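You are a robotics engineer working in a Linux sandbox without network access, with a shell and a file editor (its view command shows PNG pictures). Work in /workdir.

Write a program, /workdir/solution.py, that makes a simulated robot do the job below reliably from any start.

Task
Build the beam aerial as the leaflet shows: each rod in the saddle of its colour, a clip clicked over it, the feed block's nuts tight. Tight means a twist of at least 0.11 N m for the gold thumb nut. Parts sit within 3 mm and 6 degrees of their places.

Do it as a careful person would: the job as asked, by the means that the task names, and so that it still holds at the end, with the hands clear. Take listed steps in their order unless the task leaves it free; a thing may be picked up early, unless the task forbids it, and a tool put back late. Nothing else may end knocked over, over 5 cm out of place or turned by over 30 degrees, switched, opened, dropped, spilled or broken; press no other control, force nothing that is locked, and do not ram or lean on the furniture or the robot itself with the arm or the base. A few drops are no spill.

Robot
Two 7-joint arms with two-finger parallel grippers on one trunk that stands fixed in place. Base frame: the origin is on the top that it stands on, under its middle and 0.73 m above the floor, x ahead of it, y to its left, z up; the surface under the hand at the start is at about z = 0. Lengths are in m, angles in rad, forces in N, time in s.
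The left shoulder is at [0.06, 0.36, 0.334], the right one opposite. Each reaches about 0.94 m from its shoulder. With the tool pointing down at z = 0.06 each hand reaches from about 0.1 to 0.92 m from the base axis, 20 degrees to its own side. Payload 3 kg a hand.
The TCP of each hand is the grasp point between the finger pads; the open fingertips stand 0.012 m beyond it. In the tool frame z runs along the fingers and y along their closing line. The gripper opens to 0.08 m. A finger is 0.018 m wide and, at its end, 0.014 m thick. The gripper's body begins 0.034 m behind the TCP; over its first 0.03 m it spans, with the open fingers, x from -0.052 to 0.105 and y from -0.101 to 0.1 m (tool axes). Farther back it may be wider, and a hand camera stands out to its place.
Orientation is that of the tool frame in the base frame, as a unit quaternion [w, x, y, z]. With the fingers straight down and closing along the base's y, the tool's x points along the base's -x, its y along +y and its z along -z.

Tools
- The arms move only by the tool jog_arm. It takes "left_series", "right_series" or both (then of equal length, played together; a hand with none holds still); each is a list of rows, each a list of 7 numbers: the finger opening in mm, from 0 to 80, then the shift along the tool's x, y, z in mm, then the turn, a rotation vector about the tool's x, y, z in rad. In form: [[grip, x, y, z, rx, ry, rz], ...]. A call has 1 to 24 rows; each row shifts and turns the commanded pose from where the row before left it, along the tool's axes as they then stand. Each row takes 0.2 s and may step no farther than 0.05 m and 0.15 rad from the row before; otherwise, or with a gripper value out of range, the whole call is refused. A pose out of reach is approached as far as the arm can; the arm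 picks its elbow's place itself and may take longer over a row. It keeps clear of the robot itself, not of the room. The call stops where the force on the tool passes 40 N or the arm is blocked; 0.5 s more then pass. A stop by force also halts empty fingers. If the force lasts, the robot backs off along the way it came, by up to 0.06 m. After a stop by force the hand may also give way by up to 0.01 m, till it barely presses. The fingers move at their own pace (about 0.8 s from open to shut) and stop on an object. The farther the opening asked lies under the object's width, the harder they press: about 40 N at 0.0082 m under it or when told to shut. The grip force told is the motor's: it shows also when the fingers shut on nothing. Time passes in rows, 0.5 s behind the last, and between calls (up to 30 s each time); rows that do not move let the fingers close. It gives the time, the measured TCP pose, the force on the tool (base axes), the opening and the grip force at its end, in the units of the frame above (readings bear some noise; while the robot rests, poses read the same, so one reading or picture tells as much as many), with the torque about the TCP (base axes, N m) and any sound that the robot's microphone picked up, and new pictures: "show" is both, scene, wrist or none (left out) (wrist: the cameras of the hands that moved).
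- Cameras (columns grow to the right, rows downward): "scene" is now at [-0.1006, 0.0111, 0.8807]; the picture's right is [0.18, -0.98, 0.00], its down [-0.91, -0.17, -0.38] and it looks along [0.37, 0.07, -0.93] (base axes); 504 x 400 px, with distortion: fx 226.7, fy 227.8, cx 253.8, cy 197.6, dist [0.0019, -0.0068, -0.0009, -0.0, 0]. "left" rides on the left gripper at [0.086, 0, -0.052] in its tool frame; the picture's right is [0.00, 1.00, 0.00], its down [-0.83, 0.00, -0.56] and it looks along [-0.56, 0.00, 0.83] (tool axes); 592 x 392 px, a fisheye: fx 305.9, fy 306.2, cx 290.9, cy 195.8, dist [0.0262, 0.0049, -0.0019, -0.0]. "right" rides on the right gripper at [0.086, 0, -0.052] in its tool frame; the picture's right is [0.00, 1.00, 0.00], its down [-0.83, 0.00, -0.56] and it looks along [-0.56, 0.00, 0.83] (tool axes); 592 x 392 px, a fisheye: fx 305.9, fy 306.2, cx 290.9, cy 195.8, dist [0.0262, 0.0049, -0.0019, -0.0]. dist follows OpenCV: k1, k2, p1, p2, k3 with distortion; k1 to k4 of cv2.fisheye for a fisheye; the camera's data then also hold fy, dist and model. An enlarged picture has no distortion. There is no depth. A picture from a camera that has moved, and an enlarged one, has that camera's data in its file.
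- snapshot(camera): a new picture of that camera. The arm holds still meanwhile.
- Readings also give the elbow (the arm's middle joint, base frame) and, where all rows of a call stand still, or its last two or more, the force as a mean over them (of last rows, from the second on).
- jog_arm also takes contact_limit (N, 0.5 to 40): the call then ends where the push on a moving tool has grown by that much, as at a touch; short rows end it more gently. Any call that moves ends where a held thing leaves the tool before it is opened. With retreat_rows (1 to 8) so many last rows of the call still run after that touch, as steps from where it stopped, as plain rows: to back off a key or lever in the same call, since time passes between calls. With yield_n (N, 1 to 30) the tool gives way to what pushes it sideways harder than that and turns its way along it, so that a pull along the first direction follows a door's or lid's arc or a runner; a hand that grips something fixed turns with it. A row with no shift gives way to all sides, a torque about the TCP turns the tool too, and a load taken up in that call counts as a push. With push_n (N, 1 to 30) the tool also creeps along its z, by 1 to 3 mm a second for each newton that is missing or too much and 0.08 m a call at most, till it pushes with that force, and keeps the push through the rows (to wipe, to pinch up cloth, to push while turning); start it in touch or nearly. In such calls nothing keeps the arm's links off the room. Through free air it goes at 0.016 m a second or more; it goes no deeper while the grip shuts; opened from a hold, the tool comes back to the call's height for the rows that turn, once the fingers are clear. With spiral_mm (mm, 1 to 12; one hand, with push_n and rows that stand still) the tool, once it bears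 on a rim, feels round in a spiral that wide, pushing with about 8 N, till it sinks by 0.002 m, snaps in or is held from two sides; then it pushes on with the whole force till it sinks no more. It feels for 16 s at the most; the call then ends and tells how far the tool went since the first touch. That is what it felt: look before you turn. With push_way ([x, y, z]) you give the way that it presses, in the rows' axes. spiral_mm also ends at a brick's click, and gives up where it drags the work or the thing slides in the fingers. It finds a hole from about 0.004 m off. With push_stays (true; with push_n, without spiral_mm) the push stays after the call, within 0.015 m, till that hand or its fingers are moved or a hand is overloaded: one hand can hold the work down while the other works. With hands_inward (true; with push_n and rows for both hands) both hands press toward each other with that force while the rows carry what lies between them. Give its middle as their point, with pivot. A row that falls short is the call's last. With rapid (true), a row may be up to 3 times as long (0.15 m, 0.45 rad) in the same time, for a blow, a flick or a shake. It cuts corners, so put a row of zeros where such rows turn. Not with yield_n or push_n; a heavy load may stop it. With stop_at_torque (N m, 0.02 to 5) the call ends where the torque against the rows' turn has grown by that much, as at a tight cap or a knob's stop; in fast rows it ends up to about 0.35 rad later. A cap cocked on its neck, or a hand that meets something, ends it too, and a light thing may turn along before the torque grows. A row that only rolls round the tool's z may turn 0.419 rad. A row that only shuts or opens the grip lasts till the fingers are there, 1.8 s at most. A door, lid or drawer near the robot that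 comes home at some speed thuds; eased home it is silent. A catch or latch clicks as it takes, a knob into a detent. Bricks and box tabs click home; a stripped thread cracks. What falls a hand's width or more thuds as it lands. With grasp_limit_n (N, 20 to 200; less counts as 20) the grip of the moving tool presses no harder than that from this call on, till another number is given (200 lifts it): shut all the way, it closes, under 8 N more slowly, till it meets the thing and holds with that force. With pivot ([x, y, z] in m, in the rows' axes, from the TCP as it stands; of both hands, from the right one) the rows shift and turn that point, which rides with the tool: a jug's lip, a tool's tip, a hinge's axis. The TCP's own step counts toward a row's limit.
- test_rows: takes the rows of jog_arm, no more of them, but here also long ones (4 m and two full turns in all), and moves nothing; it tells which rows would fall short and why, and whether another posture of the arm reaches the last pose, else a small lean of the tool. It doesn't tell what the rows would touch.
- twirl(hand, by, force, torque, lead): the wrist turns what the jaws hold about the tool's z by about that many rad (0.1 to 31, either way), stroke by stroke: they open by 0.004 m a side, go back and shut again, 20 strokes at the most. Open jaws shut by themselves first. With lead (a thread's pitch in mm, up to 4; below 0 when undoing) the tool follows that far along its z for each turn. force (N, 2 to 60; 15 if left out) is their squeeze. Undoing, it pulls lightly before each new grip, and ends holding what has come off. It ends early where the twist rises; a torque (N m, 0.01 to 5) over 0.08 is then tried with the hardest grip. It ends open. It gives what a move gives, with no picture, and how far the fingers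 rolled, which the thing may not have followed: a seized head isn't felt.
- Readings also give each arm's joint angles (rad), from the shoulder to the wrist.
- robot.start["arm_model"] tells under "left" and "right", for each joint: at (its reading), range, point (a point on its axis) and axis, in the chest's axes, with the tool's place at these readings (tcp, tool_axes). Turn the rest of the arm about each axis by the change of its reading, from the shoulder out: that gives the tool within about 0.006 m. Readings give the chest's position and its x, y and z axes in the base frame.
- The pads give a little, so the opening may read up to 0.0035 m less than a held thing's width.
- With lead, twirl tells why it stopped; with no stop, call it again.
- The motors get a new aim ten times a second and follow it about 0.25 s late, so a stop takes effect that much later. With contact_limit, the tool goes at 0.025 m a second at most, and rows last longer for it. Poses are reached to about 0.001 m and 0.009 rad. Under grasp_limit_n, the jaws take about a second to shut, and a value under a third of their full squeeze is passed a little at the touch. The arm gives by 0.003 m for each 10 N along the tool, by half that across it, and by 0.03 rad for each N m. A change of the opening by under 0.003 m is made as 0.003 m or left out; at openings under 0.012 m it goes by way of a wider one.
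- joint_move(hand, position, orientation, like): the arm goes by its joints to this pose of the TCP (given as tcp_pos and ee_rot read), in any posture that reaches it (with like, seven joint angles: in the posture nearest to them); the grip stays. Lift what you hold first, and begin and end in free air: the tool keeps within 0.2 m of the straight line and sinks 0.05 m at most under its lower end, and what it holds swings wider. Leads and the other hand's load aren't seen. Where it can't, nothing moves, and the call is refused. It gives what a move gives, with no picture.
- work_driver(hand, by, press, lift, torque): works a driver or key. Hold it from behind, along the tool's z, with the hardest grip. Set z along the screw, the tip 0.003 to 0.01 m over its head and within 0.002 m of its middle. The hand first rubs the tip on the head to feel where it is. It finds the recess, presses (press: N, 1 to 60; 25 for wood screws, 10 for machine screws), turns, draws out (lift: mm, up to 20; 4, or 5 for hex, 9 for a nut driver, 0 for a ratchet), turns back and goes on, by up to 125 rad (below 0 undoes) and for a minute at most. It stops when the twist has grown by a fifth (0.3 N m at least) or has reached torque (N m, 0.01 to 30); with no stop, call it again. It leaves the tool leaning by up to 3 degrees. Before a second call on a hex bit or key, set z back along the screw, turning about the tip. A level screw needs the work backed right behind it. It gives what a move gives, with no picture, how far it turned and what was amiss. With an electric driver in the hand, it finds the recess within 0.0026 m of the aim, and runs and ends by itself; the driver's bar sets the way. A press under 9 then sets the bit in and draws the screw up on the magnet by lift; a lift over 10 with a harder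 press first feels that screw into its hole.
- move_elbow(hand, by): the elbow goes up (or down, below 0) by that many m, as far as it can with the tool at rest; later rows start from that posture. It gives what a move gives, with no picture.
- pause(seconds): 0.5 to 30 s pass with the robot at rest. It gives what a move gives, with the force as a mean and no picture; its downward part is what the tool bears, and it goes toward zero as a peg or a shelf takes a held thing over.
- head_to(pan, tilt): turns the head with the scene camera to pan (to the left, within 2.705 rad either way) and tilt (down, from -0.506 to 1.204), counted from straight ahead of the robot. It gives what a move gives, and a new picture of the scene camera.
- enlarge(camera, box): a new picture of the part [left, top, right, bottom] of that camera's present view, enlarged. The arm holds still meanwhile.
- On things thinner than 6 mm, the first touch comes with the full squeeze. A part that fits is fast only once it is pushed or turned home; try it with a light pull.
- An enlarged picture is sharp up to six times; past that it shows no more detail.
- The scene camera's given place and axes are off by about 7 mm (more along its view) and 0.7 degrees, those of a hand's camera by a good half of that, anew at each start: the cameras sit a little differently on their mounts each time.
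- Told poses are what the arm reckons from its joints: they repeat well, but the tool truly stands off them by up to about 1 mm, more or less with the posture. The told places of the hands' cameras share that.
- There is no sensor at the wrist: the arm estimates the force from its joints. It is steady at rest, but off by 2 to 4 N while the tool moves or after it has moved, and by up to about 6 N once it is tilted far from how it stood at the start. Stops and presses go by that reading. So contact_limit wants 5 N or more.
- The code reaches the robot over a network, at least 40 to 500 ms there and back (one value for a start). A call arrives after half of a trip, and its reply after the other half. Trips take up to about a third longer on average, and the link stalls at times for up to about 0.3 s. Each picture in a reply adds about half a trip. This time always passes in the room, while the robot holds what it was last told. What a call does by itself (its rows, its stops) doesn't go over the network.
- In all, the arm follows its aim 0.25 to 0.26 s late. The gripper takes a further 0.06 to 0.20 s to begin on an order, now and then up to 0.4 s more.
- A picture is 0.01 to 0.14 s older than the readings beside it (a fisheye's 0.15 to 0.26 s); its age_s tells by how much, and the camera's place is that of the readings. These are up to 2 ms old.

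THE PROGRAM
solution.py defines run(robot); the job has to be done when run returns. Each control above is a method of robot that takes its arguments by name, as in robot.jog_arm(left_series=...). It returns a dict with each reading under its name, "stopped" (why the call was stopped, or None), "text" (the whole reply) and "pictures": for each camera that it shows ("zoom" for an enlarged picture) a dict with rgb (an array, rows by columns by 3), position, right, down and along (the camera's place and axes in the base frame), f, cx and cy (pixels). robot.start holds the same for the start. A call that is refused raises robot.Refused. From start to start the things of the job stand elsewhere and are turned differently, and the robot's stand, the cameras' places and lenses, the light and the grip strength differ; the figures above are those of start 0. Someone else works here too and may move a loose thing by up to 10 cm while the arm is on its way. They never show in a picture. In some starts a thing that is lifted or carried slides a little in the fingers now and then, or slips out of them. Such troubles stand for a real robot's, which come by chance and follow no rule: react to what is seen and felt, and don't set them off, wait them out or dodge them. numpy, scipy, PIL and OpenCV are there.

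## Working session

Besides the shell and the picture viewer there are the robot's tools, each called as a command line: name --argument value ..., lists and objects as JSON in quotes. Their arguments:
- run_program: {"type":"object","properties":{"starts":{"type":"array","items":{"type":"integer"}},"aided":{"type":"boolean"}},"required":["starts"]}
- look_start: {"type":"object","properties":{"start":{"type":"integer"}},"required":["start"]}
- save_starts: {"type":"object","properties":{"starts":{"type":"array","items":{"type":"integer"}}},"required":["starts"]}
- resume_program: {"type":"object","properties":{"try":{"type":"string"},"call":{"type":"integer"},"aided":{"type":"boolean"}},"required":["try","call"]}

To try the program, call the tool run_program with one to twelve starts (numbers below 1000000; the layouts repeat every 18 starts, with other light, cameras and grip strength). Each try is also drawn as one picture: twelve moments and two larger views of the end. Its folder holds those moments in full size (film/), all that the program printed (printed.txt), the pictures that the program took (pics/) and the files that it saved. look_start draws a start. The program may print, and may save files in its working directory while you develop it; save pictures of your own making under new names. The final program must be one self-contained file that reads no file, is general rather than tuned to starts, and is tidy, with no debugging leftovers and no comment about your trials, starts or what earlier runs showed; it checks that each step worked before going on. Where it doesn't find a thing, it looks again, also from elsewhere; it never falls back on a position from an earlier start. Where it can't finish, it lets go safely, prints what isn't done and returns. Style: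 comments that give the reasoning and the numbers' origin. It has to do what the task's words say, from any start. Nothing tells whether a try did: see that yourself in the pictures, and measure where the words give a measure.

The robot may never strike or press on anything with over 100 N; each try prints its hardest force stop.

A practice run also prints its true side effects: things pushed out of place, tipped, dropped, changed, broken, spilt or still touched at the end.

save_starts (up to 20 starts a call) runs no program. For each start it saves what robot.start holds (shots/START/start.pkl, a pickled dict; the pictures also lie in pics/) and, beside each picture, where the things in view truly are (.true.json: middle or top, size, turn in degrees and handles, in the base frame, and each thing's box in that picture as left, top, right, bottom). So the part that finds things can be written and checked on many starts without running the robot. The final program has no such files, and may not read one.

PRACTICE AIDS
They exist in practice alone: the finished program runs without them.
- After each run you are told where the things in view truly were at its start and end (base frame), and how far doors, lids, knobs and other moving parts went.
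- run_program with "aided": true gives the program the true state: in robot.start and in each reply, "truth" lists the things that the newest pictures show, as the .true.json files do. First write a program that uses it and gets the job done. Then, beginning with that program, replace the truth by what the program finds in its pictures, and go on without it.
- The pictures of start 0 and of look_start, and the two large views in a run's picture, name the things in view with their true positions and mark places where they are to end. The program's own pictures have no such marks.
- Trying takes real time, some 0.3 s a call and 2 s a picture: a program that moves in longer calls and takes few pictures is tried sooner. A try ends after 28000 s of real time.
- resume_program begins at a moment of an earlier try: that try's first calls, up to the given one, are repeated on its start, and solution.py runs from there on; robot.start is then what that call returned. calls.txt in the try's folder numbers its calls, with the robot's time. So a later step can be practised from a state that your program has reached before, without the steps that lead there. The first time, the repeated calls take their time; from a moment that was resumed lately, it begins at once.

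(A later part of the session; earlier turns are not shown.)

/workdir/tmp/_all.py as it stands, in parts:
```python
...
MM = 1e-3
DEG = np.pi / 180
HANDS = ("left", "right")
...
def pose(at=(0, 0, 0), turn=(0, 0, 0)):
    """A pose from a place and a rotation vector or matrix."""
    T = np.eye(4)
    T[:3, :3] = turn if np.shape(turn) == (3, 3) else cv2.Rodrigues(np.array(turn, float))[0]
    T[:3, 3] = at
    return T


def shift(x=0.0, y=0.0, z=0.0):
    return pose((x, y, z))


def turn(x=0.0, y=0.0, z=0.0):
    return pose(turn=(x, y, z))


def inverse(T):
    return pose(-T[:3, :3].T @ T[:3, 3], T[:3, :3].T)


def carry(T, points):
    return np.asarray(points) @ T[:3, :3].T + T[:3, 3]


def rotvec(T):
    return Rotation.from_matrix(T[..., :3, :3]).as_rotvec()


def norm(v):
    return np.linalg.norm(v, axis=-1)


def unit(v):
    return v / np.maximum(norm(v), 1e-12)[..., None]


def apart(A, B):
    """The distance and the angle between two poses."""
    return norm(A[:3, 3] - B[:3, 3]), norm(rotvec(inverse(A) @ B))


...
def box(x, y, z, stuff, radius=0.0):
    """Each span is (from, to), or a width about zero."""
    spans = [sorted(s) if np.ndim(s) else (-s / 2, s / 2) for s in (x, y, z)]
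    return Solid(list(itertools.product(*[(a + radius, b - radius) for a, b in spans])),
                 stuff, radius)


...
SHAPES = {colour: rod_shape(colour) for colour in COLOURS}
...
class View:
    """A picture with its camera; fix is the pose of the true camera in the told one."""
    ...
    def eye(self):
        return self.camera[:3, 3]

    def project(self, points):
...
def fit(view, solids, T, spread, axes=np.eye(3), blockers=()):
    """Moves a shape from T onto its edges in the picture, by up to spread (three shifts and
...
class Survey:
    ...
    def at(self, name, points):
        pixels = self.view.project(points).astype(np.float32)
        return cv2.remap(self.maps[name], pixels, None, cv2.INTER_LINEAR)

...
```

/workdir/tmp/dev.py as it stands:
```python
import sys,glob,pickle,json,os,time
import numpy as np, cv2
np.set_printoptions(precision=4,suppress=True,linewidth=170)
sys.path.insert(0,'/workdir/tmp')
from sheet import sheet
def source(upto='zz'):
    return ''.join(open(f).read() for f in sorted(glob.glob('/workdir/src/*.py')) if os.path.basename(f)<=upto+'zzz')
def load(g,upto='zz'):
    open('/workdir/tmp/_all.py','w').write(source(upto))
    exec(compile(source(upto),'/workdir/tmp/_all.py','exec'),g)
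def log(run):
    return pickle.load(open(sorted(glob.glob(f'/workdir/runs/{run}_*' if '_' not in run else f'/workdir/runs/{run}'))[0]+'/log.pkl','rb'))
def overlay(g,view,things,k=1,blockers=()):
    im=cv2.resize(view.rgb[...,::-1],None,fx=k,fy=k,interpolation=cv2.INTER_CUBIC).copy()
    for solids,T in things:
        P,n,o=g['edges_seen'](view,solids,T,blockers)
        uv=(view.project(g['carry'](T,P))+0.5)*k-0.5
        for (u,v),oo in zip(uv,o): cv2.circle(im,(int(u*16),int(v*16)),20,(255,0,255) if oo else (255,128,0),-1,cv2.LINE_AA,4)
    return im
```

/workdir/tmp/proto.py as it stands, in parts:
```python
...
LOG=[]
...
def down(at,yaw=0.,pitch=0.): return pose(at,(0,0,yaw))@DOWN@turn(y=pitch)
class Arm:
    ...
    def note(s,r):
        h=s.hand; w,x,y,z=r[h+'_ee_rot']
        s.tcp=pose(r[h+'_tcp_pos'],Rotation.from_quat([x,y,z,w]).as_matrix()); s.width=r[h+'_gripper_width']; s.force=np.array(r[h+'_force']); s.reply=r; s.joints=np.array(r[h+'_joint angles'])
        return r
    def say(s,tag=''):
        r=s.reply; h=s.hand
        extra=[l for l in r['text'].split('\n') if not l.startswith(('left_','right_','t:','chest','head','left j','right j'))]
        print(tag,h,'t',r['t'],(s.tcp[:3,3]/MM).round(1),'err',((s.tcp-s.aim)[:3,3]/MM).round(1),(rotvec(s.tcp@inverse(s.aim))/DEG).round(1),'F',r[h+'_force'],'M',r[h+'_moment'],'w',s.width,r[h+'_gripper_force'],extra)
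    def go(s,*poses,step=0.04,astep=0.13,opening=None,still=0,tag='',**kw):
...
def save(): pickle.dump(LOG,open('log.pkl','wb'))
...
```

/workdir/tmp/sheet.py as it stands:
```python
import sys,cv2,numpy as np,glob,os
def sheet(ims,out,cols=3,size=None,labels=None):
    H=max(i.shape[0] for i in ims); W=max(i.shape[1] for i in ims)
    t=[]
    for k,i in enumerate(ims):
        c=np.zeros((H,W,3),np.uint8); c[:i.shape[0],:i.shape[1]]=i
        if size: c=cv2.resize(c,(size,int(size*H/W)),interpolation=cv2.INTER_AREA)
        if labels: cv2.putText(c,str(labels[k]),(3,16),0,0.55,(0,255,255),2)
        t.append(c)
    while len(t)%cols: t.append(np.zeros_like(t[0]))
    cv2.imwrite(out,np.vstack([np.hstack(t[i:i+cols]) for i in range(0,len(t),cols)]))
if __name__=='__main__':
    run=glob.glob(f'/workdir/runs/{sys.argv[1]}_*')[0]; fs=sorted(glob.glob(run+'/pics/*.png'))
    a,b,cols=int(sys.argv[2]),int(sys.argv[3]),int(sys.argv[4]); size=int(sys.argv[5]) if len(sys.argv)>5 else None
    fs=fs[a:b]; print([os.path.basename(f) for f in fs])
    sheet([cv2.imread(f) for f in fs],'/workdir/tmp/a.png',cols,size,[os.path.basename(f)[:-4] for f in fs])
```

View /workdir/tmp/a.png

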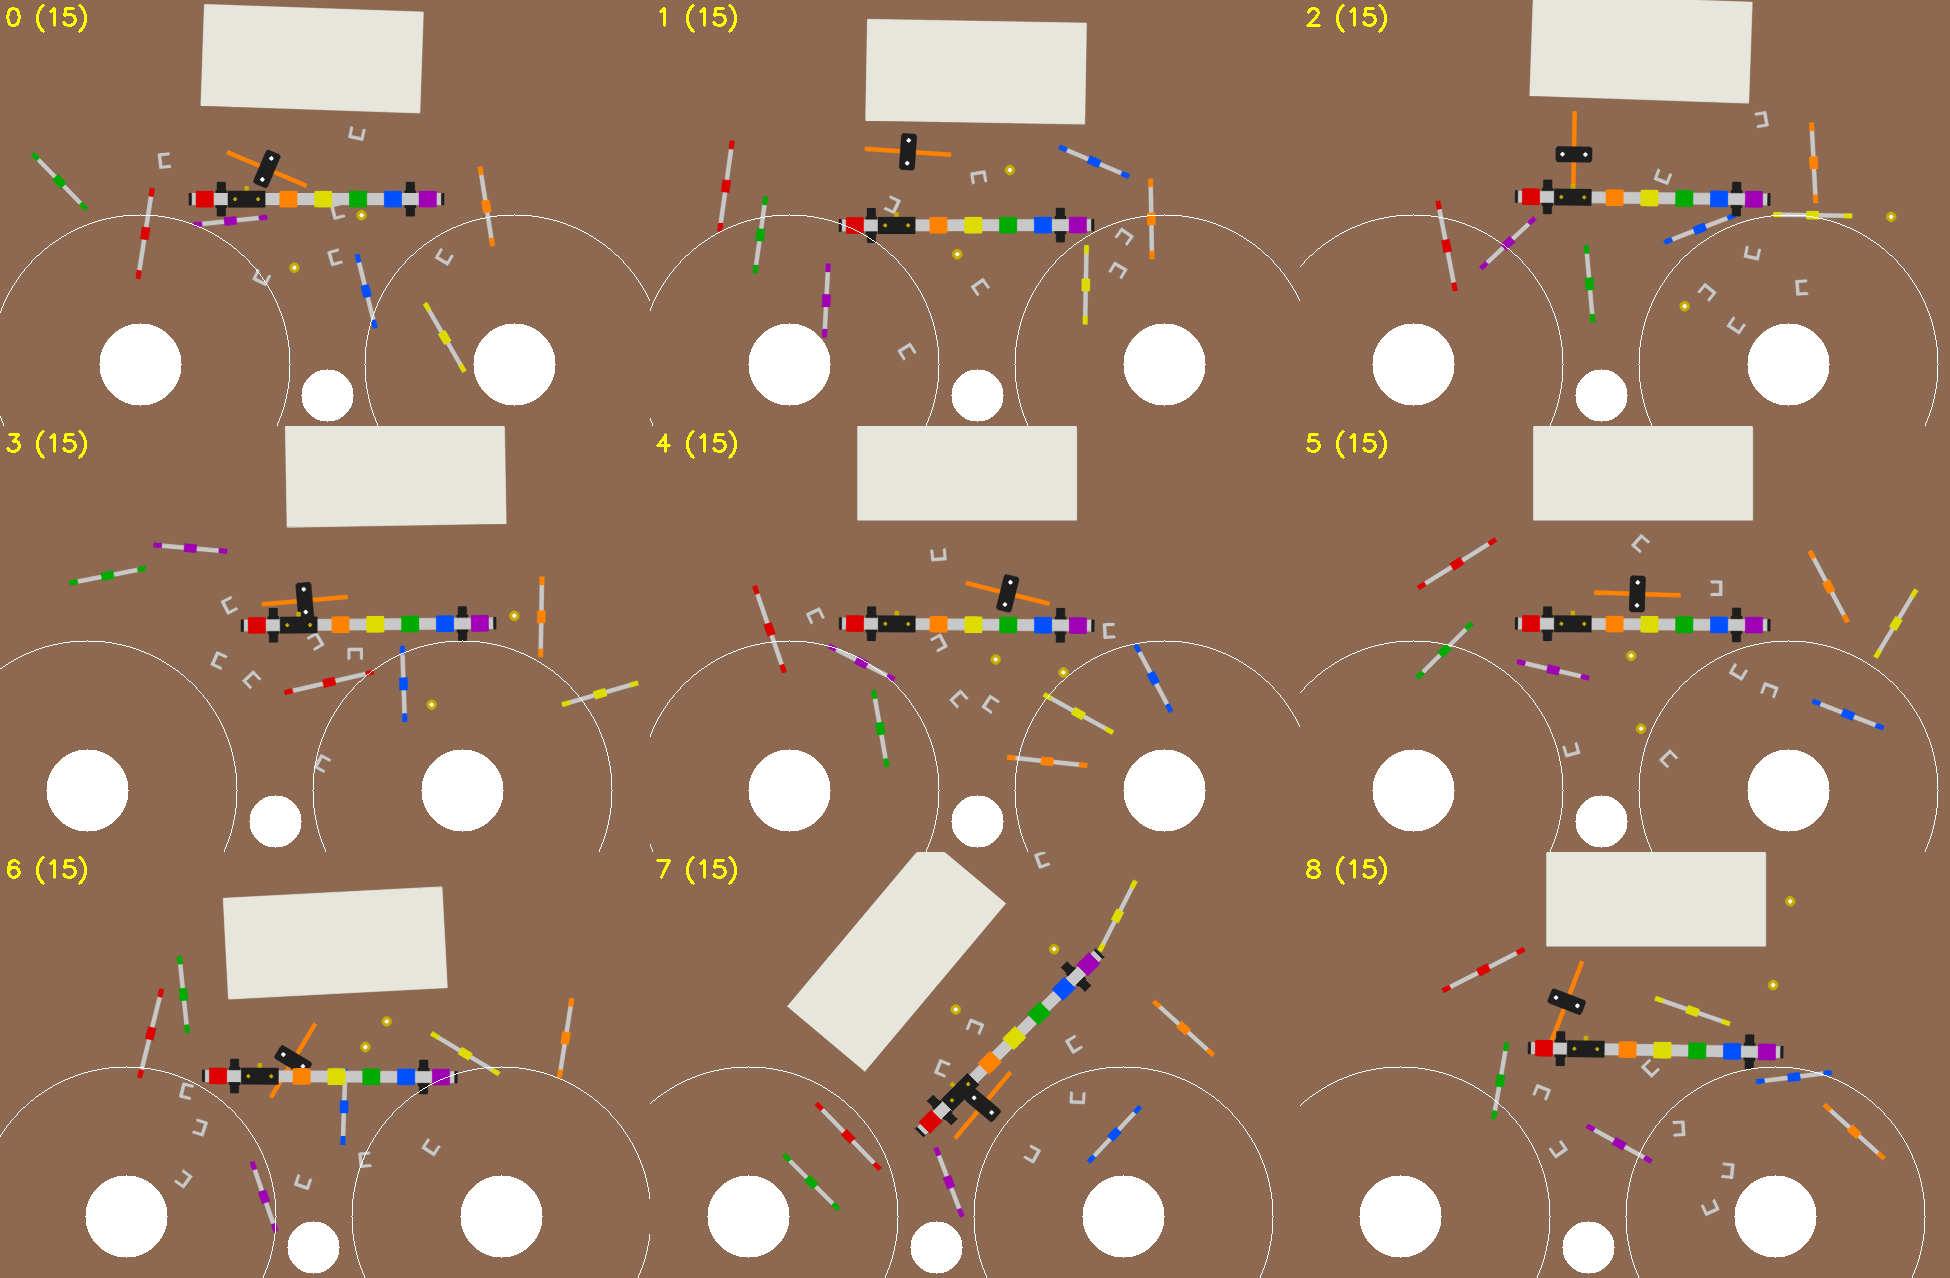

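View /workdir/tmp/b.png

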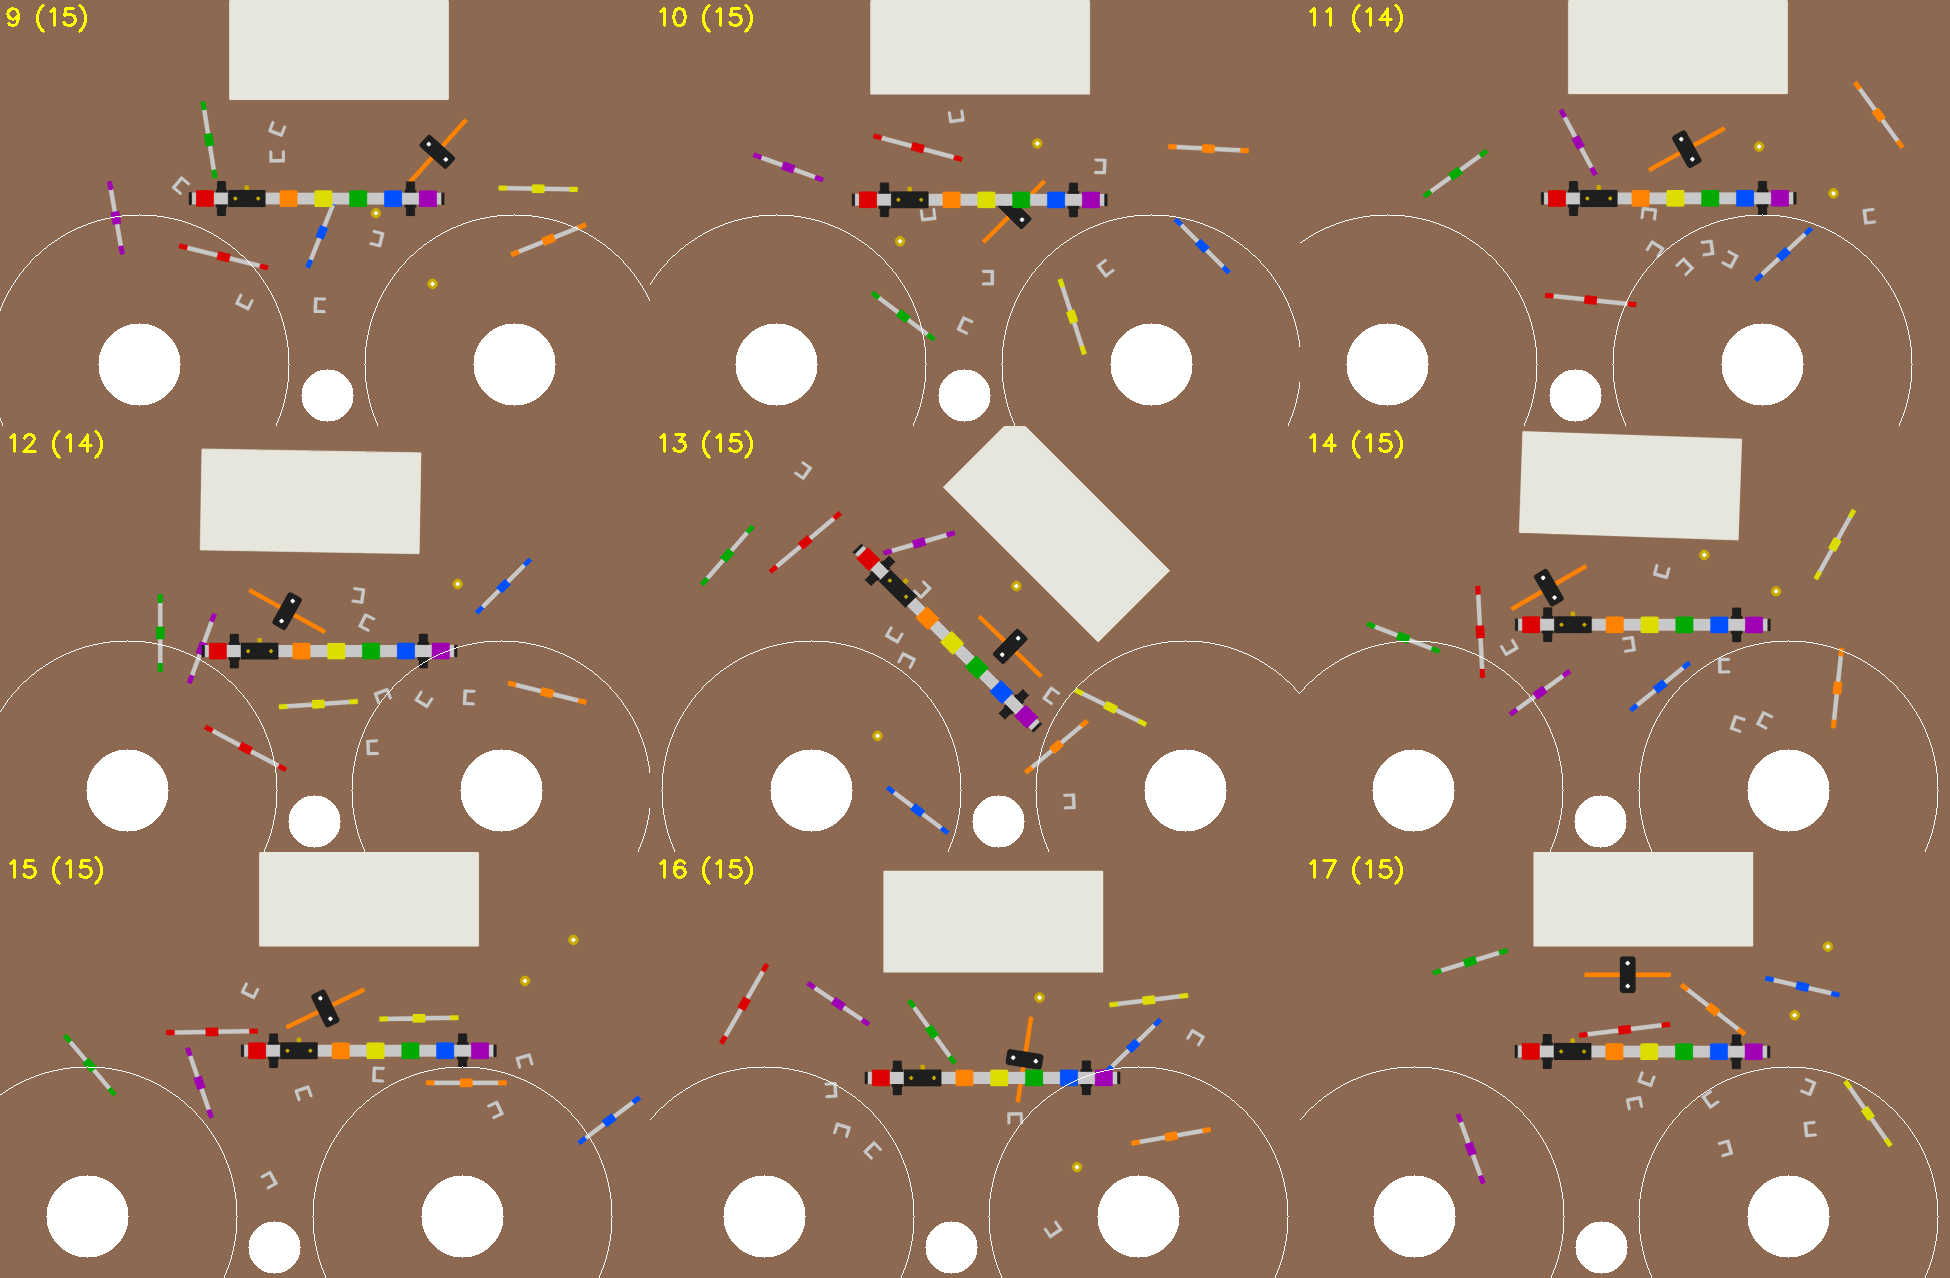

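```bash
cd /workdir && cat > src/g_chain.py <<'E'


# ----------------------------------------------------------------------------------------
# The arm's joints, to choose postures and to foresee where the links go.
# ----------------------------------------------------------------------------------------

def between(A, B, step, turn_step):
    """Evenly spaced poses on the straight way from A (left out) to B."""
    distance, angle = apart(A, B)
    count = max(1, int(np.ceil(max(distance / step, angle / turn_step) - 1e-6)))
    spin = rotvec(inverse(A) @ B)
    return [pose(A[:3, 3] + t * (B - A)[:3, 3], (A @ turn(*(t * spin)))[:3, :3])
            for t in np.arange(1, count + 1) / count]


def crossing(axis):
    """The matrix that takes the cross product with the axis."""
    return np.array([[0, -axis[2], axis[1]], [axis[2], 0, -axis[0]], [-axis[1], axis[0], 0]])


def spun(axis, angles):
    K, angles = crossing(axis), np.asarray(angles)[..., None, None]
    return np.eye(3) + np.sin(angles) * K + (1 - np.cos(angles)) * (K @ K)


def applied(R, v):
    return (R @ v[..., None])[..., 0]


def angle_about(axis, u, v):
    """The turn about the axis that takes u nearest to v."""
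    return np.arctan2((u @ crossing(axis).T * v).sum(-1), (u * v).sum(-1) - (u @ axis) * (v @ axis))


def two_turns(a, b, u, v, branch):
    """The turns about a and b, the one about b made first, that take u to v; NaN for none."""
    c = a @ b
    s, t = (v @ a - c * (u @ b)) / (1 - c * c), (u @ b - c * (v @ a)) / (1 - c * c)
    rest = ((u * u).sum(-1) - s * s - t * t - 2 * s * t * c) / (1 - c * c)
    out = branch * np.sqrt(np.where(rest >= 0, rest, np.nan))
    halfway = s[..., None] * a + t[..., None] * b + out[..., None] * (crossing(a) @ b)
    return angle_about(a, halfway, v), angle_about(b, u, halfway)


class Chain:
    """Three axes meet in the shoulder and two in the wrist, so for each angle of the last
    joint the others follow in closed form."""

    def __init__(self, model, chest):
        self.at = np.array(model["at"])
        self.low, self.high = np.array(model["range"]).T
        self.points = carry(chest, model["point"])
        self.axes = unit(np.array(model["axis"])) @ chest[:3, :3].T
        axes = Rotation.from_matrix(np.array(model["tool_axes"]).T).as_matrix()
        self.tool = chest @ pose(model["tcp"], axes)
        self.shoulder = self.points[0]

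    def forward(self, joints):
        """The tool's pose, and a point on each joint's axis with the axis; also for stacks."""
        R, p, points, axes = np.eye(3), np.zeros(joints.shape[:-1] + (3,)), [], []
        for k in range(7):
            points.append(R @ self.points[k] + p)
            R = R @ spun(self.axes[k], joints[..., k] - self.at[k])
            axes.append(R @ self.axes[k])
            p = points[k] - R @ self.points[k]
        tool = np.zeros(joints.shape[:-1] + (4, 4))
        tool[..., :3, :3], tool[..., :3, 3], tool[..., 3, 3] = R, p, 1
        return tool @ self.tool, np.stack(points, -2), np.stack(axes, -2)

    def postures(self, T):
        """All postures that reach T, 4 degrees apart in the last joint."""
        a, (shoulder, elbow, wrist, flange) = self.axes, self.points[[0, 3, 5, 6]]
        last, branch = (g.ravel() for g in np.meshgrid(
            np.arange(self.low[6], self.high[6], 4 * DEG) - self.at[6], (-1, 1)))
        whole = T @ inverse(self.tool)
        R = whole[:3, :3] @ spun(a[6], -last)
        arm = carry(whole, flange) + R @ (wrist - flange) - shoulder
        # The elbow sets the length from shoulder to wrist, the wrist turns the hand against that
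        # line, and the shoulder turns it all into place.
        u, v = wrist - elbow, shoulder - elbow
        along = (u @ a[3]) * (v @ a[3])
        cos = ((u @ u + v @ v - (arm * arm).sum(1)) / 2 - along) / (
            norm(crossing(a[3]) @ u) * norm(crossing(a[3]) @ v))
        bend = angle_about(a[3], u, v) - np.arccos(np.where(np.abs(cos) <= 1, cos, np.nan))
        fifth, sixth = two_turns(a[4], a[5], applied(R.transpose(0, 2, 1), -arm),
                                 spun(a[3], -bend) @ v - u, branch)
        R = R @ spun(a[5], -sixth) @ spun(a[4], -fifth) @ spun(a[3], -bend)
        found = []
        for branch in (-1, 1):
            first, second = two_turns(a[0], a[1], a[2], R @ a[2], branch)
            third = angle_about(a[2], a[3], spun(a[1], -second) @ spun(a[0], -first) @ R @ a[3])
            found.append(np.column_stack([first, second, third, bend, fifth, sixth, last]))
        found = (np.vstack(found) + self.at - self.low) % (2 * np.pi) + self.low
        return found[self.spare(found) > 0]

    def follow(self, joints, T):
        """The joints that reach T with the least motion, as rows of jog_arm do, or None."""
        for _ in range(8):
            tool, points, axes = self.forward(joints)
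            error = np.r_[(T - tool)[:3, 3], cv2.Rodrigues(T[:3, :3] @ tool[:3, :3].T)[0][:, 0]]
            if norm(error) < 2e-3:
                return joints
            J = np.vstack([np.cross(axes, tool[:3, 3] - points).T, axes.T])
            step = J.T @ np.linalg.solve(J @ J.T + 1e-5 * np.eye(6), error)
            joints = joints + step * min(1, 0.5 / np.abs(step).max())
        return None

    def spare(self, joints):
        """The angle left to the nearest stop."""
        return np.minimum(joints - self.low, self.high - joints).min(-1)
E
cat > tmp/t8.py <<'E'
import sys; sys.path.insert(0,'/workdir/tmp')
from dev import *
load(globals(),'g')
for s in (0,7,13):
  st=pickle.load(open(f'shots/{s}/start.pkl','rb'))
  for h in HANDS:
    c=Chain(st['arm_model'][h],pose(st['chest position'],np.array(st['chest axes']).T))
    rng=np.random.default_rng(0); worst=0;miss=0;t=time.time()
    for i in range(100):
        q=rng.uniform(c.low+.1,c.high-.1); q[3]=rng.uniform(0.8,2.95)
        T=c.forward(q)[0]; Q=c.postures(T)
        if len(Q)==0: miss+=1; continue
        Ts=c.forward(Q)[0]; worst=max(worst,np.abs(Ts-T).max())
        if np.abs(Q-q).max(1).min()>0.4: miss+=1
    print(s,h,worst,miss,(time.time()-t)/100,len(Q))
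L=log('004')
for k,e in L[:12]:
    if isinstance(e,dict): print(k,list(e.get('pictures',{})))
E
python3 tmp/t8.py; ls runs/00[2-4]*/pics | head -70
```

```text
0 left 3.876893819793059e-05 5 0.0011019158363342286 69
0 right 3.148046720014008e-05 5 0.0010689592361450195 69
7 left 8.643640134364805e-05 5 0.001046442985534668 69
7 right 0.00011458237491041023 5 0.0010796213150024415 69
13 left 6.516182012372695e-05 5 0.001057419776916504 69
13 right 4.8959269596582367e-05 5 0.0010456204414367675 69
saddle ['zoom']
saddle ['zoom']
saddlewide ['zoom']
saddle ['zoom']
saddle ['zoom']
saddlewide ['zoom']
saddle ['zoom']
saddle ['zoom']
saddlewide ['zoom']
seat ['zoom']
seat ['zoom']
seat ['zoom']
runs/002_start1/pics:
000_left.json
000_left.png
000_right.json
000_right.png
000_scene.json
000_scene.png

runs/003_start0/pics:
000_left.json
000_left.png
000_right.json
000_right.png
000_scene.json
000_scene.png
002_zoom.json
002_zoom.png
003_zoom.json
003_zoom.png
006_right.json
006_right.png
007_zoom.json
007_zoom.png
008_zoom.json
008_zoom.png
009_zoom.json
009_zoom.png
010_zoom.json
010_zoom.png
012_right.json
012_right.png
015_right.json
015_right.png
016_zoom.json
016_zoom.png

runs/004_start0/pics:
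000_left.json
000_left.png
000_right.json
000_right.png
000_scene.json
000_scene.png
003_zoom.json
003_zoom.png
006_zoom.json
006_zoom.png
007_zoom.json
007_zoom.png
009_zoom.json
009_zoom.png
012_zoom.json
012_zoom.png
013_zoom.json
013_zoom.png
015_zoom.json
015_zoom.png
018_zoom.json
018_zoom.png
019_zoom.json
019_zoom.png
022_zoom.json
022_zoom.png
025_zoom.json
025_zoom.png
027_zoom.json
027_zoom.png
031_zoom.json
031_zoom.png
032_zoom.json
```

```bash
cd /workdir && cat > tmp/t9.py <<'E'
import sys; sys.path.insert(0,'/workdir/tmp')
from dev import *
load(globals(),'g')
def pic(run,name):
    j=json.load(open(f'runs/{run}/pics/{name}.json')); j['rgb']=cv2.imread(f'runs/{run}/pics/{name}.png')[...,::-1].copy(); return j
print({k:v for k,v in pic('003_start0','002_zoom').items() if k!='rgb'})
L=pickle.load(open('tmp/layouts.pkl','rb'))[0]
B=pose((0.3801,0.0075,0),(0,0,-np.pi/2))
v=View(pic('003_start0','003_zoom'))
T,q=fit(v,SHAPES['boom'],B,[20*MM,20*MM,20*MM,0.3*DEG,0.3*DEG,2*DEG]); print(T,q)
fix=inverse(v.told)@B@inverse(T)@v.told
v=View(pic('003_start0','002_zoom'),fix)
plate=[box(420,(0,3),(0,290),'pale')]
P=L['leaflet']@shift(y=-0.096)@turn(x=-25*DEG)
for i in range(2):
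  P,q=fit(v,plate,P,[10*MM,15*MM,10*MM,6*DEG,0.3*DEG,2*DEG],L['leaflet'][:3,:3]); R=inverse(L['leaflet'])@P; print(R[:3,3],rotvec(R)/DEG,q)
c=np.array([[57,629],[755,769],[950,195],[97,48]])/1008*v.rgb.shape[1]
def res(x):
    P=L['leaflet']@shift(x[0],x[1],0.002)@turn(z=x[5])@turn(x=-x[2])
    return (v.project(carry(P,[[-x[4]/2,0,0],[x[4]/2,0,0],[x[4]/2,0,x[3]],[-x[4]/2,0,x[3]]]))-c).ravel()
r=least_squares(res,[0,-0.096,0.4,0.29,0.42,0]); print(r.x,r.x[2]/DEG,r.fun,v.rgb.shape)
E
python3 tmp/t9.py
```

```text
{'position': [-0.1006, 0.0111, 0.8807], 'right': [0.1831, -0.9831, 0.0], 'down': [-0.9095, -0.1694, -0.3797], 'along': [0.3733, 0.0695, -0.9251], 'f': 901.1, 'cx': 108.0, 'cy': 575.4, 'age_s': 0.041}
[[-0.0113  0.9999  0.      0.3866]
 [-0.9999 -0.0113 -0.0002 -0.0006]
 [-0.0002 -0.      1.     -0.0045]
 [ 0.      0.      0.      1.    ]] 0.7071881812283096
[-0.0002 -0.0935  0.0162] [-30.3171   0.1589  -0.5996] 0.8490555528519201
[-0.0002 -0.0946  0.017 ] [-30.662    0.1713  -0.616 ] 0.8556707638938982
[-0.     -0.0948  0.5167  0.3022  0.4205 -0.0114] 29.604757984155608 [ 0.3552 -0.3065  0.3512  0.454  -0.3379 -0.1286 -0.2415 -0.0013] (396, 504, 3)
```

```bash
cd /workdir && cat > tmp/e4.py <<'E'
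def main(robot):
    st=robot.start
    L,R=Arm(robot,'left'),Arm(robot,'right')
    chest=pose(st['chest position'],np.array(st['chest axes']).T)
    C={h:Chain(st['arm_model'][h],chest) for h in HANDS}
    np.set_printoptions(precision=3,suppress=True,linewidth=200)
    def jm(a,T,key=lambda Q:Q[:,2]**2+Q[:,4]**2*0.3):
        Q=C[a.hand].postures(T); Q=Q[C[a.hand].spare(Q)>0.1]; q=Q[key(Q).argmin()]
        x,y,z,w=Rotation.from_matrix(T[:3,:3]).as_quat(); t0=a.reply['t']; q0=a.joints
        try:
            r=a.note(robot.joint_move(hand=a.hand,position=[float(v) for v in T[:3,3]],orientation=[float(v) for v in (w,x,y,z)],like=[float(v) for v in q]))
            a.aim=T; a.say('jm'); print('   dt',round(r['t']-t0,2),'dq',np.abs(q-q0).max().round(2),'like',q,'got-like',a.joints-q)
        except robot.Refused as e: print('refused',e,q)
    def snap(cam,name):
        r=robot.snapshot(camera=cam); LOG.append((name,r)); print('snap',r.get('t'),sorted(r)[:30] if name=='a' else '')
    L.go(shift(z=0.12)@L.tcp,tag='free'); R.go(shift(z=0.12)@R.tcp,tag='free')
    jm(R,down((0.27,-0.57,0.6),-0.8)); L.reply=R.reply
    jm(L,down((0.27,0.57,0.6),0.8))
    for pan,tilt in ((1.3,0.6),(-1.3,0.6),(0,1.2)):
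        r=robot.head_to(pan=pan,tilt=tilt); LOG.append(('head',r)); print(r['t'])
    L.reply=r
    jm(L,down((0.35,0.1,0.25),np.pi)); snap('left','a')
    jm(L,down((0.3,0.15,0.25),np.pi+0.6,0.5)); snap('left','b')
    jm(L,down((0.3,0.0,0.15),0))
    jm(L,down((0.3,0.0,0.15),0),lambda Q:(Q[:,2]-0.7)**2+0.1*Q[:,4]**2)
    jm(L,down((0.3,0.0,0.15),0),lambda Q:(Q[:,2]+0.7)**2+0.1*Q[:,4]**2)
    jm(L,down((0.3,0.0,0.15),-1.5))
    jm(L,down((0.3,0.0,0.15),1.5))
    jm(L,down((0.3,0.0,0.15),3.0))
    jm(L,down((0.3,0.02,0.15),3.0))
    jm(L,down((0.12,-0.2,0.15),0.5))
    print(robot.test_rows(left_series=[[80,0,0,45,0,0,0]]*3)['text'])
    snap('scene','c')
    jm(L,down((0.15,0.0,0.15),0.0))
    for k in range(3):
        print(robot.test_rows(left_series=[[80,0,0,130*(k>0),0,0,0]]+[[80,10,0,0,0,0,0]]*15 if k<2 else [[80,0,0,130,0,0,0]]+[[80,0,10,0,0,0,0]]*23)['text'])
    jm(L,down((0.2,0.2,0.15),0.0),lambda Q:Q[:,2]**2)
    print(robot.test_rows(left_series=[[80,0,0,10,0,0,0]]*13)['text'])
    snap('scene','d')
    jm(L,down((0.27,0.57,0.6),0.8))
E
cat > tmp/mk.sh <<'E'
#!/bin/sh
# usage: mk.sh extra files...  -> solution.py
cd /workdir; cat src/*.py "$@" > solution.py; python3 -c "import ast;ast.parse(open('solution.py').read())" && wc -l solution.py
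E
chmod +x tmp/mk.sh; tmp/mk.sh tmp/proto.py tmp/e4.py
```

```text
754 solution.py
```

run_program --starts '[0]'

```text
start 0: the program crashed; ended at 0 s after 0 calls; force stops 0; side effects: none; picture: runs/013_start0/film.png
truly, at the start (base frame, m): red aerial rod middle [0.312, 0.351, 0.007], turned 81.0 degrees; orange aerial rod middle [0.364, -0.305, 0.007], turned -81.0 degrees; yellow aerial rod middle [0.112, -0.225, 0.007], turned 120.0 degrees; green aerial rod middle [0.412, 0.516, 0.007], turned -46.0 degrees; blue aerial rod middle [0.201, -0.074, 0.007], turned 104.0 degrees; purple aerial rod middle [0.336, 0.187, 0.007], turned -174.0 degrees; black feed block middle [0.436, 0.117, 0.007], turned -23.0 degrees; white saddle clip middle [0.452, 0.314, 0.008], turned -174.0 degrees; white saddle clip middle [0.355, -0.019, 0.008], turned -165.0 degrees; white saddle clip middle [0.227, 0.127, 0.008], turned -116.0 degrees; white saddle clip middle [0.504, -0.056, 0.008], turned -102.0 degrees; white saddle clip middle [0.267, -0.224, 0.008], turned -121.0 degrees; white saddle clip middle [0.266, -0.014, 0.008], turned -164.0 degrees; gold thumb nut middle [0.347, -0.065, 0.007], turned 148.0 degrees; gold thumb nut middle [0.246, 0.064, 0.007], turned 4.0 degrees; aerial leaflet middle [0.648, 0.03, 0.133], turned -92.0 degrees
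truly, at the end (base frame, m): red aerial rod middle [0.312, 0.351, 0.007], turned 81.0 degrees; orange aerial rod middle [0.364, -0.305, 0.007], turned -81.0 degrees; yellow aerial rod middle [0.112, -0.225, 0.007], turned 120.0 degrees; green aerial rod middle [0.412, 0.516, 0.007], turned -46.0 degrees; blue aerial rod middle [0.201, -0.074, 0.007], turned 104.0 degrees; purple aerial rod middle [0.336, 0.187, 0.007], turned -174.0 degrees; black feed block middle [0.436, 0.117, 0.007], turned -23.0 degrees; white saddle clip middle [0.452, 0.314, 0.008], turned -174.0 degrees; white saddle clip middle [0.355, -0.019, 0.008], turned -165.0 degrees; white saddle clip middle [0.227, 0.127, 0.008], turned -116.0 degrees; white saddle clip middle [0.504, -0.056, 0.008], turned -102.0 degrees; white saddle clip middle [0.267, -0.224, 0.008], turned -121.0 degrees; white saddle clip middle [0.266, -0.014, 0.008], turned -164.0 degrees; gold thumb nut middle [0.347, -0.065, 0.007], turned 148.0 degrees; gold thumb nut middle [0.246, 0.064, 0.007], turned 4.0 degrees; aerial leaflet middle [0.648, 0.03, 0.133], turned -92.0 degrees
Traceback (most recent call last):
KeyError: 'run'
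```

```bash
cd /workdir && cat >> tmp/e4.py <<'E'
def run(robot):
    try: main(robot)
    finally: save()
E
tmp/mk.sh tmp/proto.py tmp/e4.py
```

```text
757 solution.py
```

run_program --starts '[0]'

```text
start 0: the program crashed; ended at 61 s after 25 calls; force stops 0; side effects: none; picture: runs/014_start0/film.png
truly, at the start (base frame, m): red aerial rod middle [0.312, 0.351, 0.007], turned 81.0 degrees; orange aerial rod middle [0.364, -0.305, 0.007], turned -81.0 degrees; yellow aerial rod middle [0.112, -0.225, 0.007], turned 120.0 degrees; green aerial rod middle [0.412, 0.516, 0.007], turned -46.0 degrees; blue aerial rod middle [0.201, -0.074, 0.007], turned 104.0 degrees; purple aerial rod middle [0.336, 0.187, 0.007], turned -174.0 degrees; black feed block middle [0.436, 0.117, 0.007], turned -23.0 degrees; white saddle clip middle [0.452, 0.314, 0.008], turned -174.0 degrees; white saddle clip middle [0.355, -0.019, 0.008], turned -165.0 degrees; white saddle clip middle [0.227, 0.127, 0.008], turned -116.0 degrees; white saddle clip middle [0.504, -0.056, 0.008], turned -102.0 degrees; white saddle clip middle [0.267, -0.224, 0.008], turned -121.0 degrees; white saddle clip middle [0.266, -0.014, 0.008], turned -164.0 degrees; gold thumb nut middle [0.347, -0.065, 0.007], turned 148.0 degrees; gold thumb nut middle [0.246, 0.064, 0.007], turned 4.0 degrees; aerial leaflet middle [0.648, 0.03, 0.133], turned -92.0 degrees
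truly, at the end (base frame, m): red aerial rod middle [0.312, 0.351, 0.007], turned 81.0 degrees; orange aerial rod middle [0.364, -0.305, 0.007], turned -81.0 degrees; yellow aerial rod middle [0.112, -0.225, 0.007], turned 120.0 degrees; green aerial rod middle [0.412, 0.516, 0.007], turned -46.0 degrees; blue aerial rod middle [0.201, -0.074, 0.007], turned 104.0 degrees; purple aerial rod middle [0.336, 0.187, 0.007], turned -174.0 degrees; black feed block middle [0.436, 0.117, 0.007], turned -23.0 degrees; white saddle clip middle [0.452, 0.314, 0.008], turned -174.0 degrees; white saddle clip middle [0.355, -0.019, 0.008], turned -165.0 degrees; white saddle clip middle [0.227, 0.127, 0.008], turned -116.0 degrees; white saddle clip middle [0.504, -0.056, 0.008], turned -102.0 degrees; white saddle clip middle [0.267, -0.224, 0.008], turned -121.0 degrees; white saddle clip middle [0.266, -0.014, 0.008], turned -164.0 degrees; gold thumb nut middle [0.347, -0.065, 0.007], turned 148.0 degrees; gold thumb nut middle [0.246, 0.064, 0.007], turned 4.0 degrees
[0.4, 1.0, 1.2] M [-0.16, 0.09, -0.16] w 0.0801 0.1 []
   dt 4.9 dq 2.99 like [-0.591  0.213  1.517  2.607 -0.408  0.561 -3.508] got-like [ 0.001  0.042 -0.007 -0.008 -0.065  0.024  0.051]
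jm left t 50.9 [300.5   0.1 149.7] err [ 0.5  0.1 -0.3] [-0.2  0.2  0.1] F [0.0, -0.6, 0.6] M [0.12, 0.03, -0.1] w 0.0801 0.1 []
   dt 5.6 dq 3.03 like [ 2.436  0.014 -1.448  2.622  0.029  0.518 -2.321] got-like [-0.523 -0.009  0.518 -0.001 -0.01  -0.001  0.007]
jm left t 53.2 [299.7  20.1 149.9] err [-0.3  0.1 -0.1] [-0.2  0.2  0.1] F [0.1, -1.7, 0.0] M [0.08, 0.07, -0.08] w 0.0801 0.0 []
   dt 2.3 dq 0.85 like [ 1.058 -0.039 -0.104  2.675 -0.008  0.506 -2.321] got-like [ 0.272 -0.005 -0.276  0.002 -0.015 -0.002  0.008]
refused it found no way there; nothing moved [ 1.543  0.31  -0.078  2.172  0.039  0.66   1.937]
every row is in reach
snap None 
jm left t 59.7 [150.4   0.1 150.3] err [0.4 0.1 0.3] [0.1 0.  0. ] F [-0.1, 0.3, 0.6] M [0.05, 0.02, 0.04] w 0.0801 0.1 []
   dt 6.5 dq 3.62 like [ 1.261 -0.158  0.071  2.817  0.024  0.482  1.309] got-like [-0.1   -0.001  0.105 -0.002  0.035  0.003 -0.026]
left hand would fall short: row 7, 8, 9, 10, 11, 12, 13, 14, 15, 16 (row 7: the arm would meet the robot's body; short by 0.01 m and 0.0 rad; no clear posture reaches the last pose from here)
left hand would fall short: row 2, 3, 4, 5, 6, 7, 8, 9, 10, 11, 12, 13, 14, 15, 16 (row 2: the arm would meet the robot's body; short by 0.004 m and 0.0 rad; no clear posture reaches the last pose from here)
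left hand would fall short: row 19, 20, 21, 22, 23, 24 (row 19: joint 4, 6 at its end (1 is at the shoulder); short by 0.011 m and 0.0 rad; no clear posture reaches the last pose from here; it does with the tool turned by [0.367, 0.367, 0.0] rad about the base axes)
Traceback (most recent call last):
  File "solution.py", line 756, in run
    try: main(robot)
         ~~~~^^^^^^^
  File "solution.py", line 751, in main
    jm(L,down((0.2,0.2,0.15),0.0),lambda Q:Q[:,2]**2)
    ~~^^^^^^^^^^^^^^^^^^^^^^^^^^^^^^^^^^^^^^^^^^^^^^^
  File "solution.py", line 722, in jm
    Q=C[a.hand].postures(T); Q=Q[C[a.hand].spare(Q)>0.1]; q=Q[key(Q).argmin()]
                                                              ~~~~~~~~~~~~~^^
ValueError: attempt to get argmin of an empty sequence
```

```bash
cd /workdir && grep -v '^jm\|^free' runs/014_start0/printed.txt | cut -c1-220 | head -24; cat runs/014_start0/calls.txt | cut -c1-100 | head -30; ls runs/014_start0/pics | grep png; python3 - <<'E'
import cv2,glob,numpy as np
fs=sorted(glob.glob('runs/014_start0/pics/*.png'))[3:]
ims=[cv2.resize(cv2.imread(f),(640,460)) for f in fs][:6]
while len(ims)<6: ims.append(ims[0]*0)
cv2.imwrite('tmp/a.png',np.vstack([np.hstack(ims[:3]),np.hstack(ims[3:])]))
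E
```

```text
   dt 3.2 dq 1.46 like [-0.85  -0.702  0.035  2.012  0.023  1.832 -0.017] got-like [ 0.035  0.    -0.019 -0.    -0.013 -0.001  0.012]
   dt 1.9 dq 0.48 like [-0.85  -0.702  0.035  2.012  0.024  1.831 -0.017] got-like [ 0.031 -0.001 -0.018 -0.    -0.012 -0.     0.017]
9.6
12.7
15.0
   dt 4.3 dq 2.39 like [ 0.783 -0.364 -0.054  2.685 -0.026  0.82  -2.391] got-like [-0.012 -0.003  0.014  0.005  0.007 -0.005 -0.002]
snap None ['pictures', 'stopped', 'taken', 'text']
   dt 2.8 dq 1.12 like [ 0.785 -0.627  0.157  2.921 -0.537  0.886 -1.274] got-like [-0.003 -0.003  0.002  0.002 -0.001 -0.006 -0.002]
snap None 
   dt 4.3 dq 2.24 like [ 2.465  0.016 -1.477  2.622  0.032  0.518  0.96 ] got-like [-0.207 -0.011  0.203  0.001 -0.029  0.     0.021]
   dt 5.5 dq 2.8 like [-0.544  0.032  1.517  2.622 -0.065  0.519  1.03 ] got-like [ 0.08  -0.016 -0.075 -0.002  0.035  0.008 -0.03 ]
   dt 5.6 dq 2.93 like [ 2.465  0.016 -1.477  2.622  0.032  0.518  0.96 ] got-like [-1.814 -0.013  1.809 -0.001 -0.037  0.     0.028]
   dt 2.9 dq 1.49 like [-0.409  0.008  1.39   2.622 -0.016  0.518 -0.506] got-like [ 1.046 -0.006 -1.044 -0.001  0.016  0.002 -0.012]
   dt 4.9 dq 2.99 like [-0.591  0.213  1.517  2.607 -0.408  0.561 -3.508] got-like [ 0.001  0.042 -0.007 -0.008 -0.065  0.024  0.051]
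   dt 5.6 dq 3.03 like [ 2.436  0.014 -1.448  2.622  0.029  0.518 -2.321] got-like [-0.523 -0.009  0.518 -0.001 -0.01  -0.001  0.007]
   dt 2.3 dq 0.85 like [ 1.058 -0.039 -0.104  2.675 -0.008  0.506 -2.321] got-like [ 0.272 -0.005 -0.276  0.002 -0.015 -0.002  0.008]
refused it found no way there; nothing moved [ 1.543  0.31  -0.078  2.172  0.039  0.66   1.937]
every row is in reach
snap None 
   dt 6.5 dq 3.62 like [ 1.261 -0.158  0.071  2.817  0.024  0.482  1.309] got-like [-0.1   -0.001  0.105 -0.002  0.035  0.003 -0.026]
left hand would fall short: row 7, 8, 9, 10, 11, 12, 13, 14, 15, 16 (row 7: the arm would meet the robot's body; short by 0.01 m and 0.0 rad; no clear posture reaches the last pose from here)
left hand would fall short: row 2, 3, 4, 5, 6, 7, 8, 9, 10, 11, 12, 13, 14, 15, 16 (row 2: the arm would meet the robot's body; short by 0.004 m and 0.0 rad; no clear posture reaches the last pose from here)
left hand would fall short: row 19, 20, 21, 22, 23, 24 (row 19: joint 4, 6 at its end (1 is at the shoulder); short by 0.011 m and 0.0 rad; no clear posture reaches the last pose from here; it does with the tool turned b
Traceback (most recent call last):
1 1.2 s jog_arm
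2 2.6 s jog_arm
3 5.8 s joint_move
4 7.7 s joint_move
5 9.6 s head_to
6 12.7 s head_to
7 15.0 s head_to
8 19.3 s joint_move
9 19.5 s snapshot
10 22.1 s joint_move
11 22.3 s snapshot
12 26.4 s joint_move
13 31.9 s joint_move
14 37.5 s joint_move
15 40.4 s joint_move
16 45.3 s joint_move
17 50.9 s joint_move
18 53.2 s joint_move
19 53.7 s test_rows
20 53.9 s snapshot
21 59.7 s joint_move
22 60.0 s test_rows
23 60.3 s test_rows
24 60.6 s test_rows
000_left.png
000_right.png
000_scene.png
006_scene.png
007_scene.png
008_scene.png
010_left.png
013_left.png
027_scene.png
```

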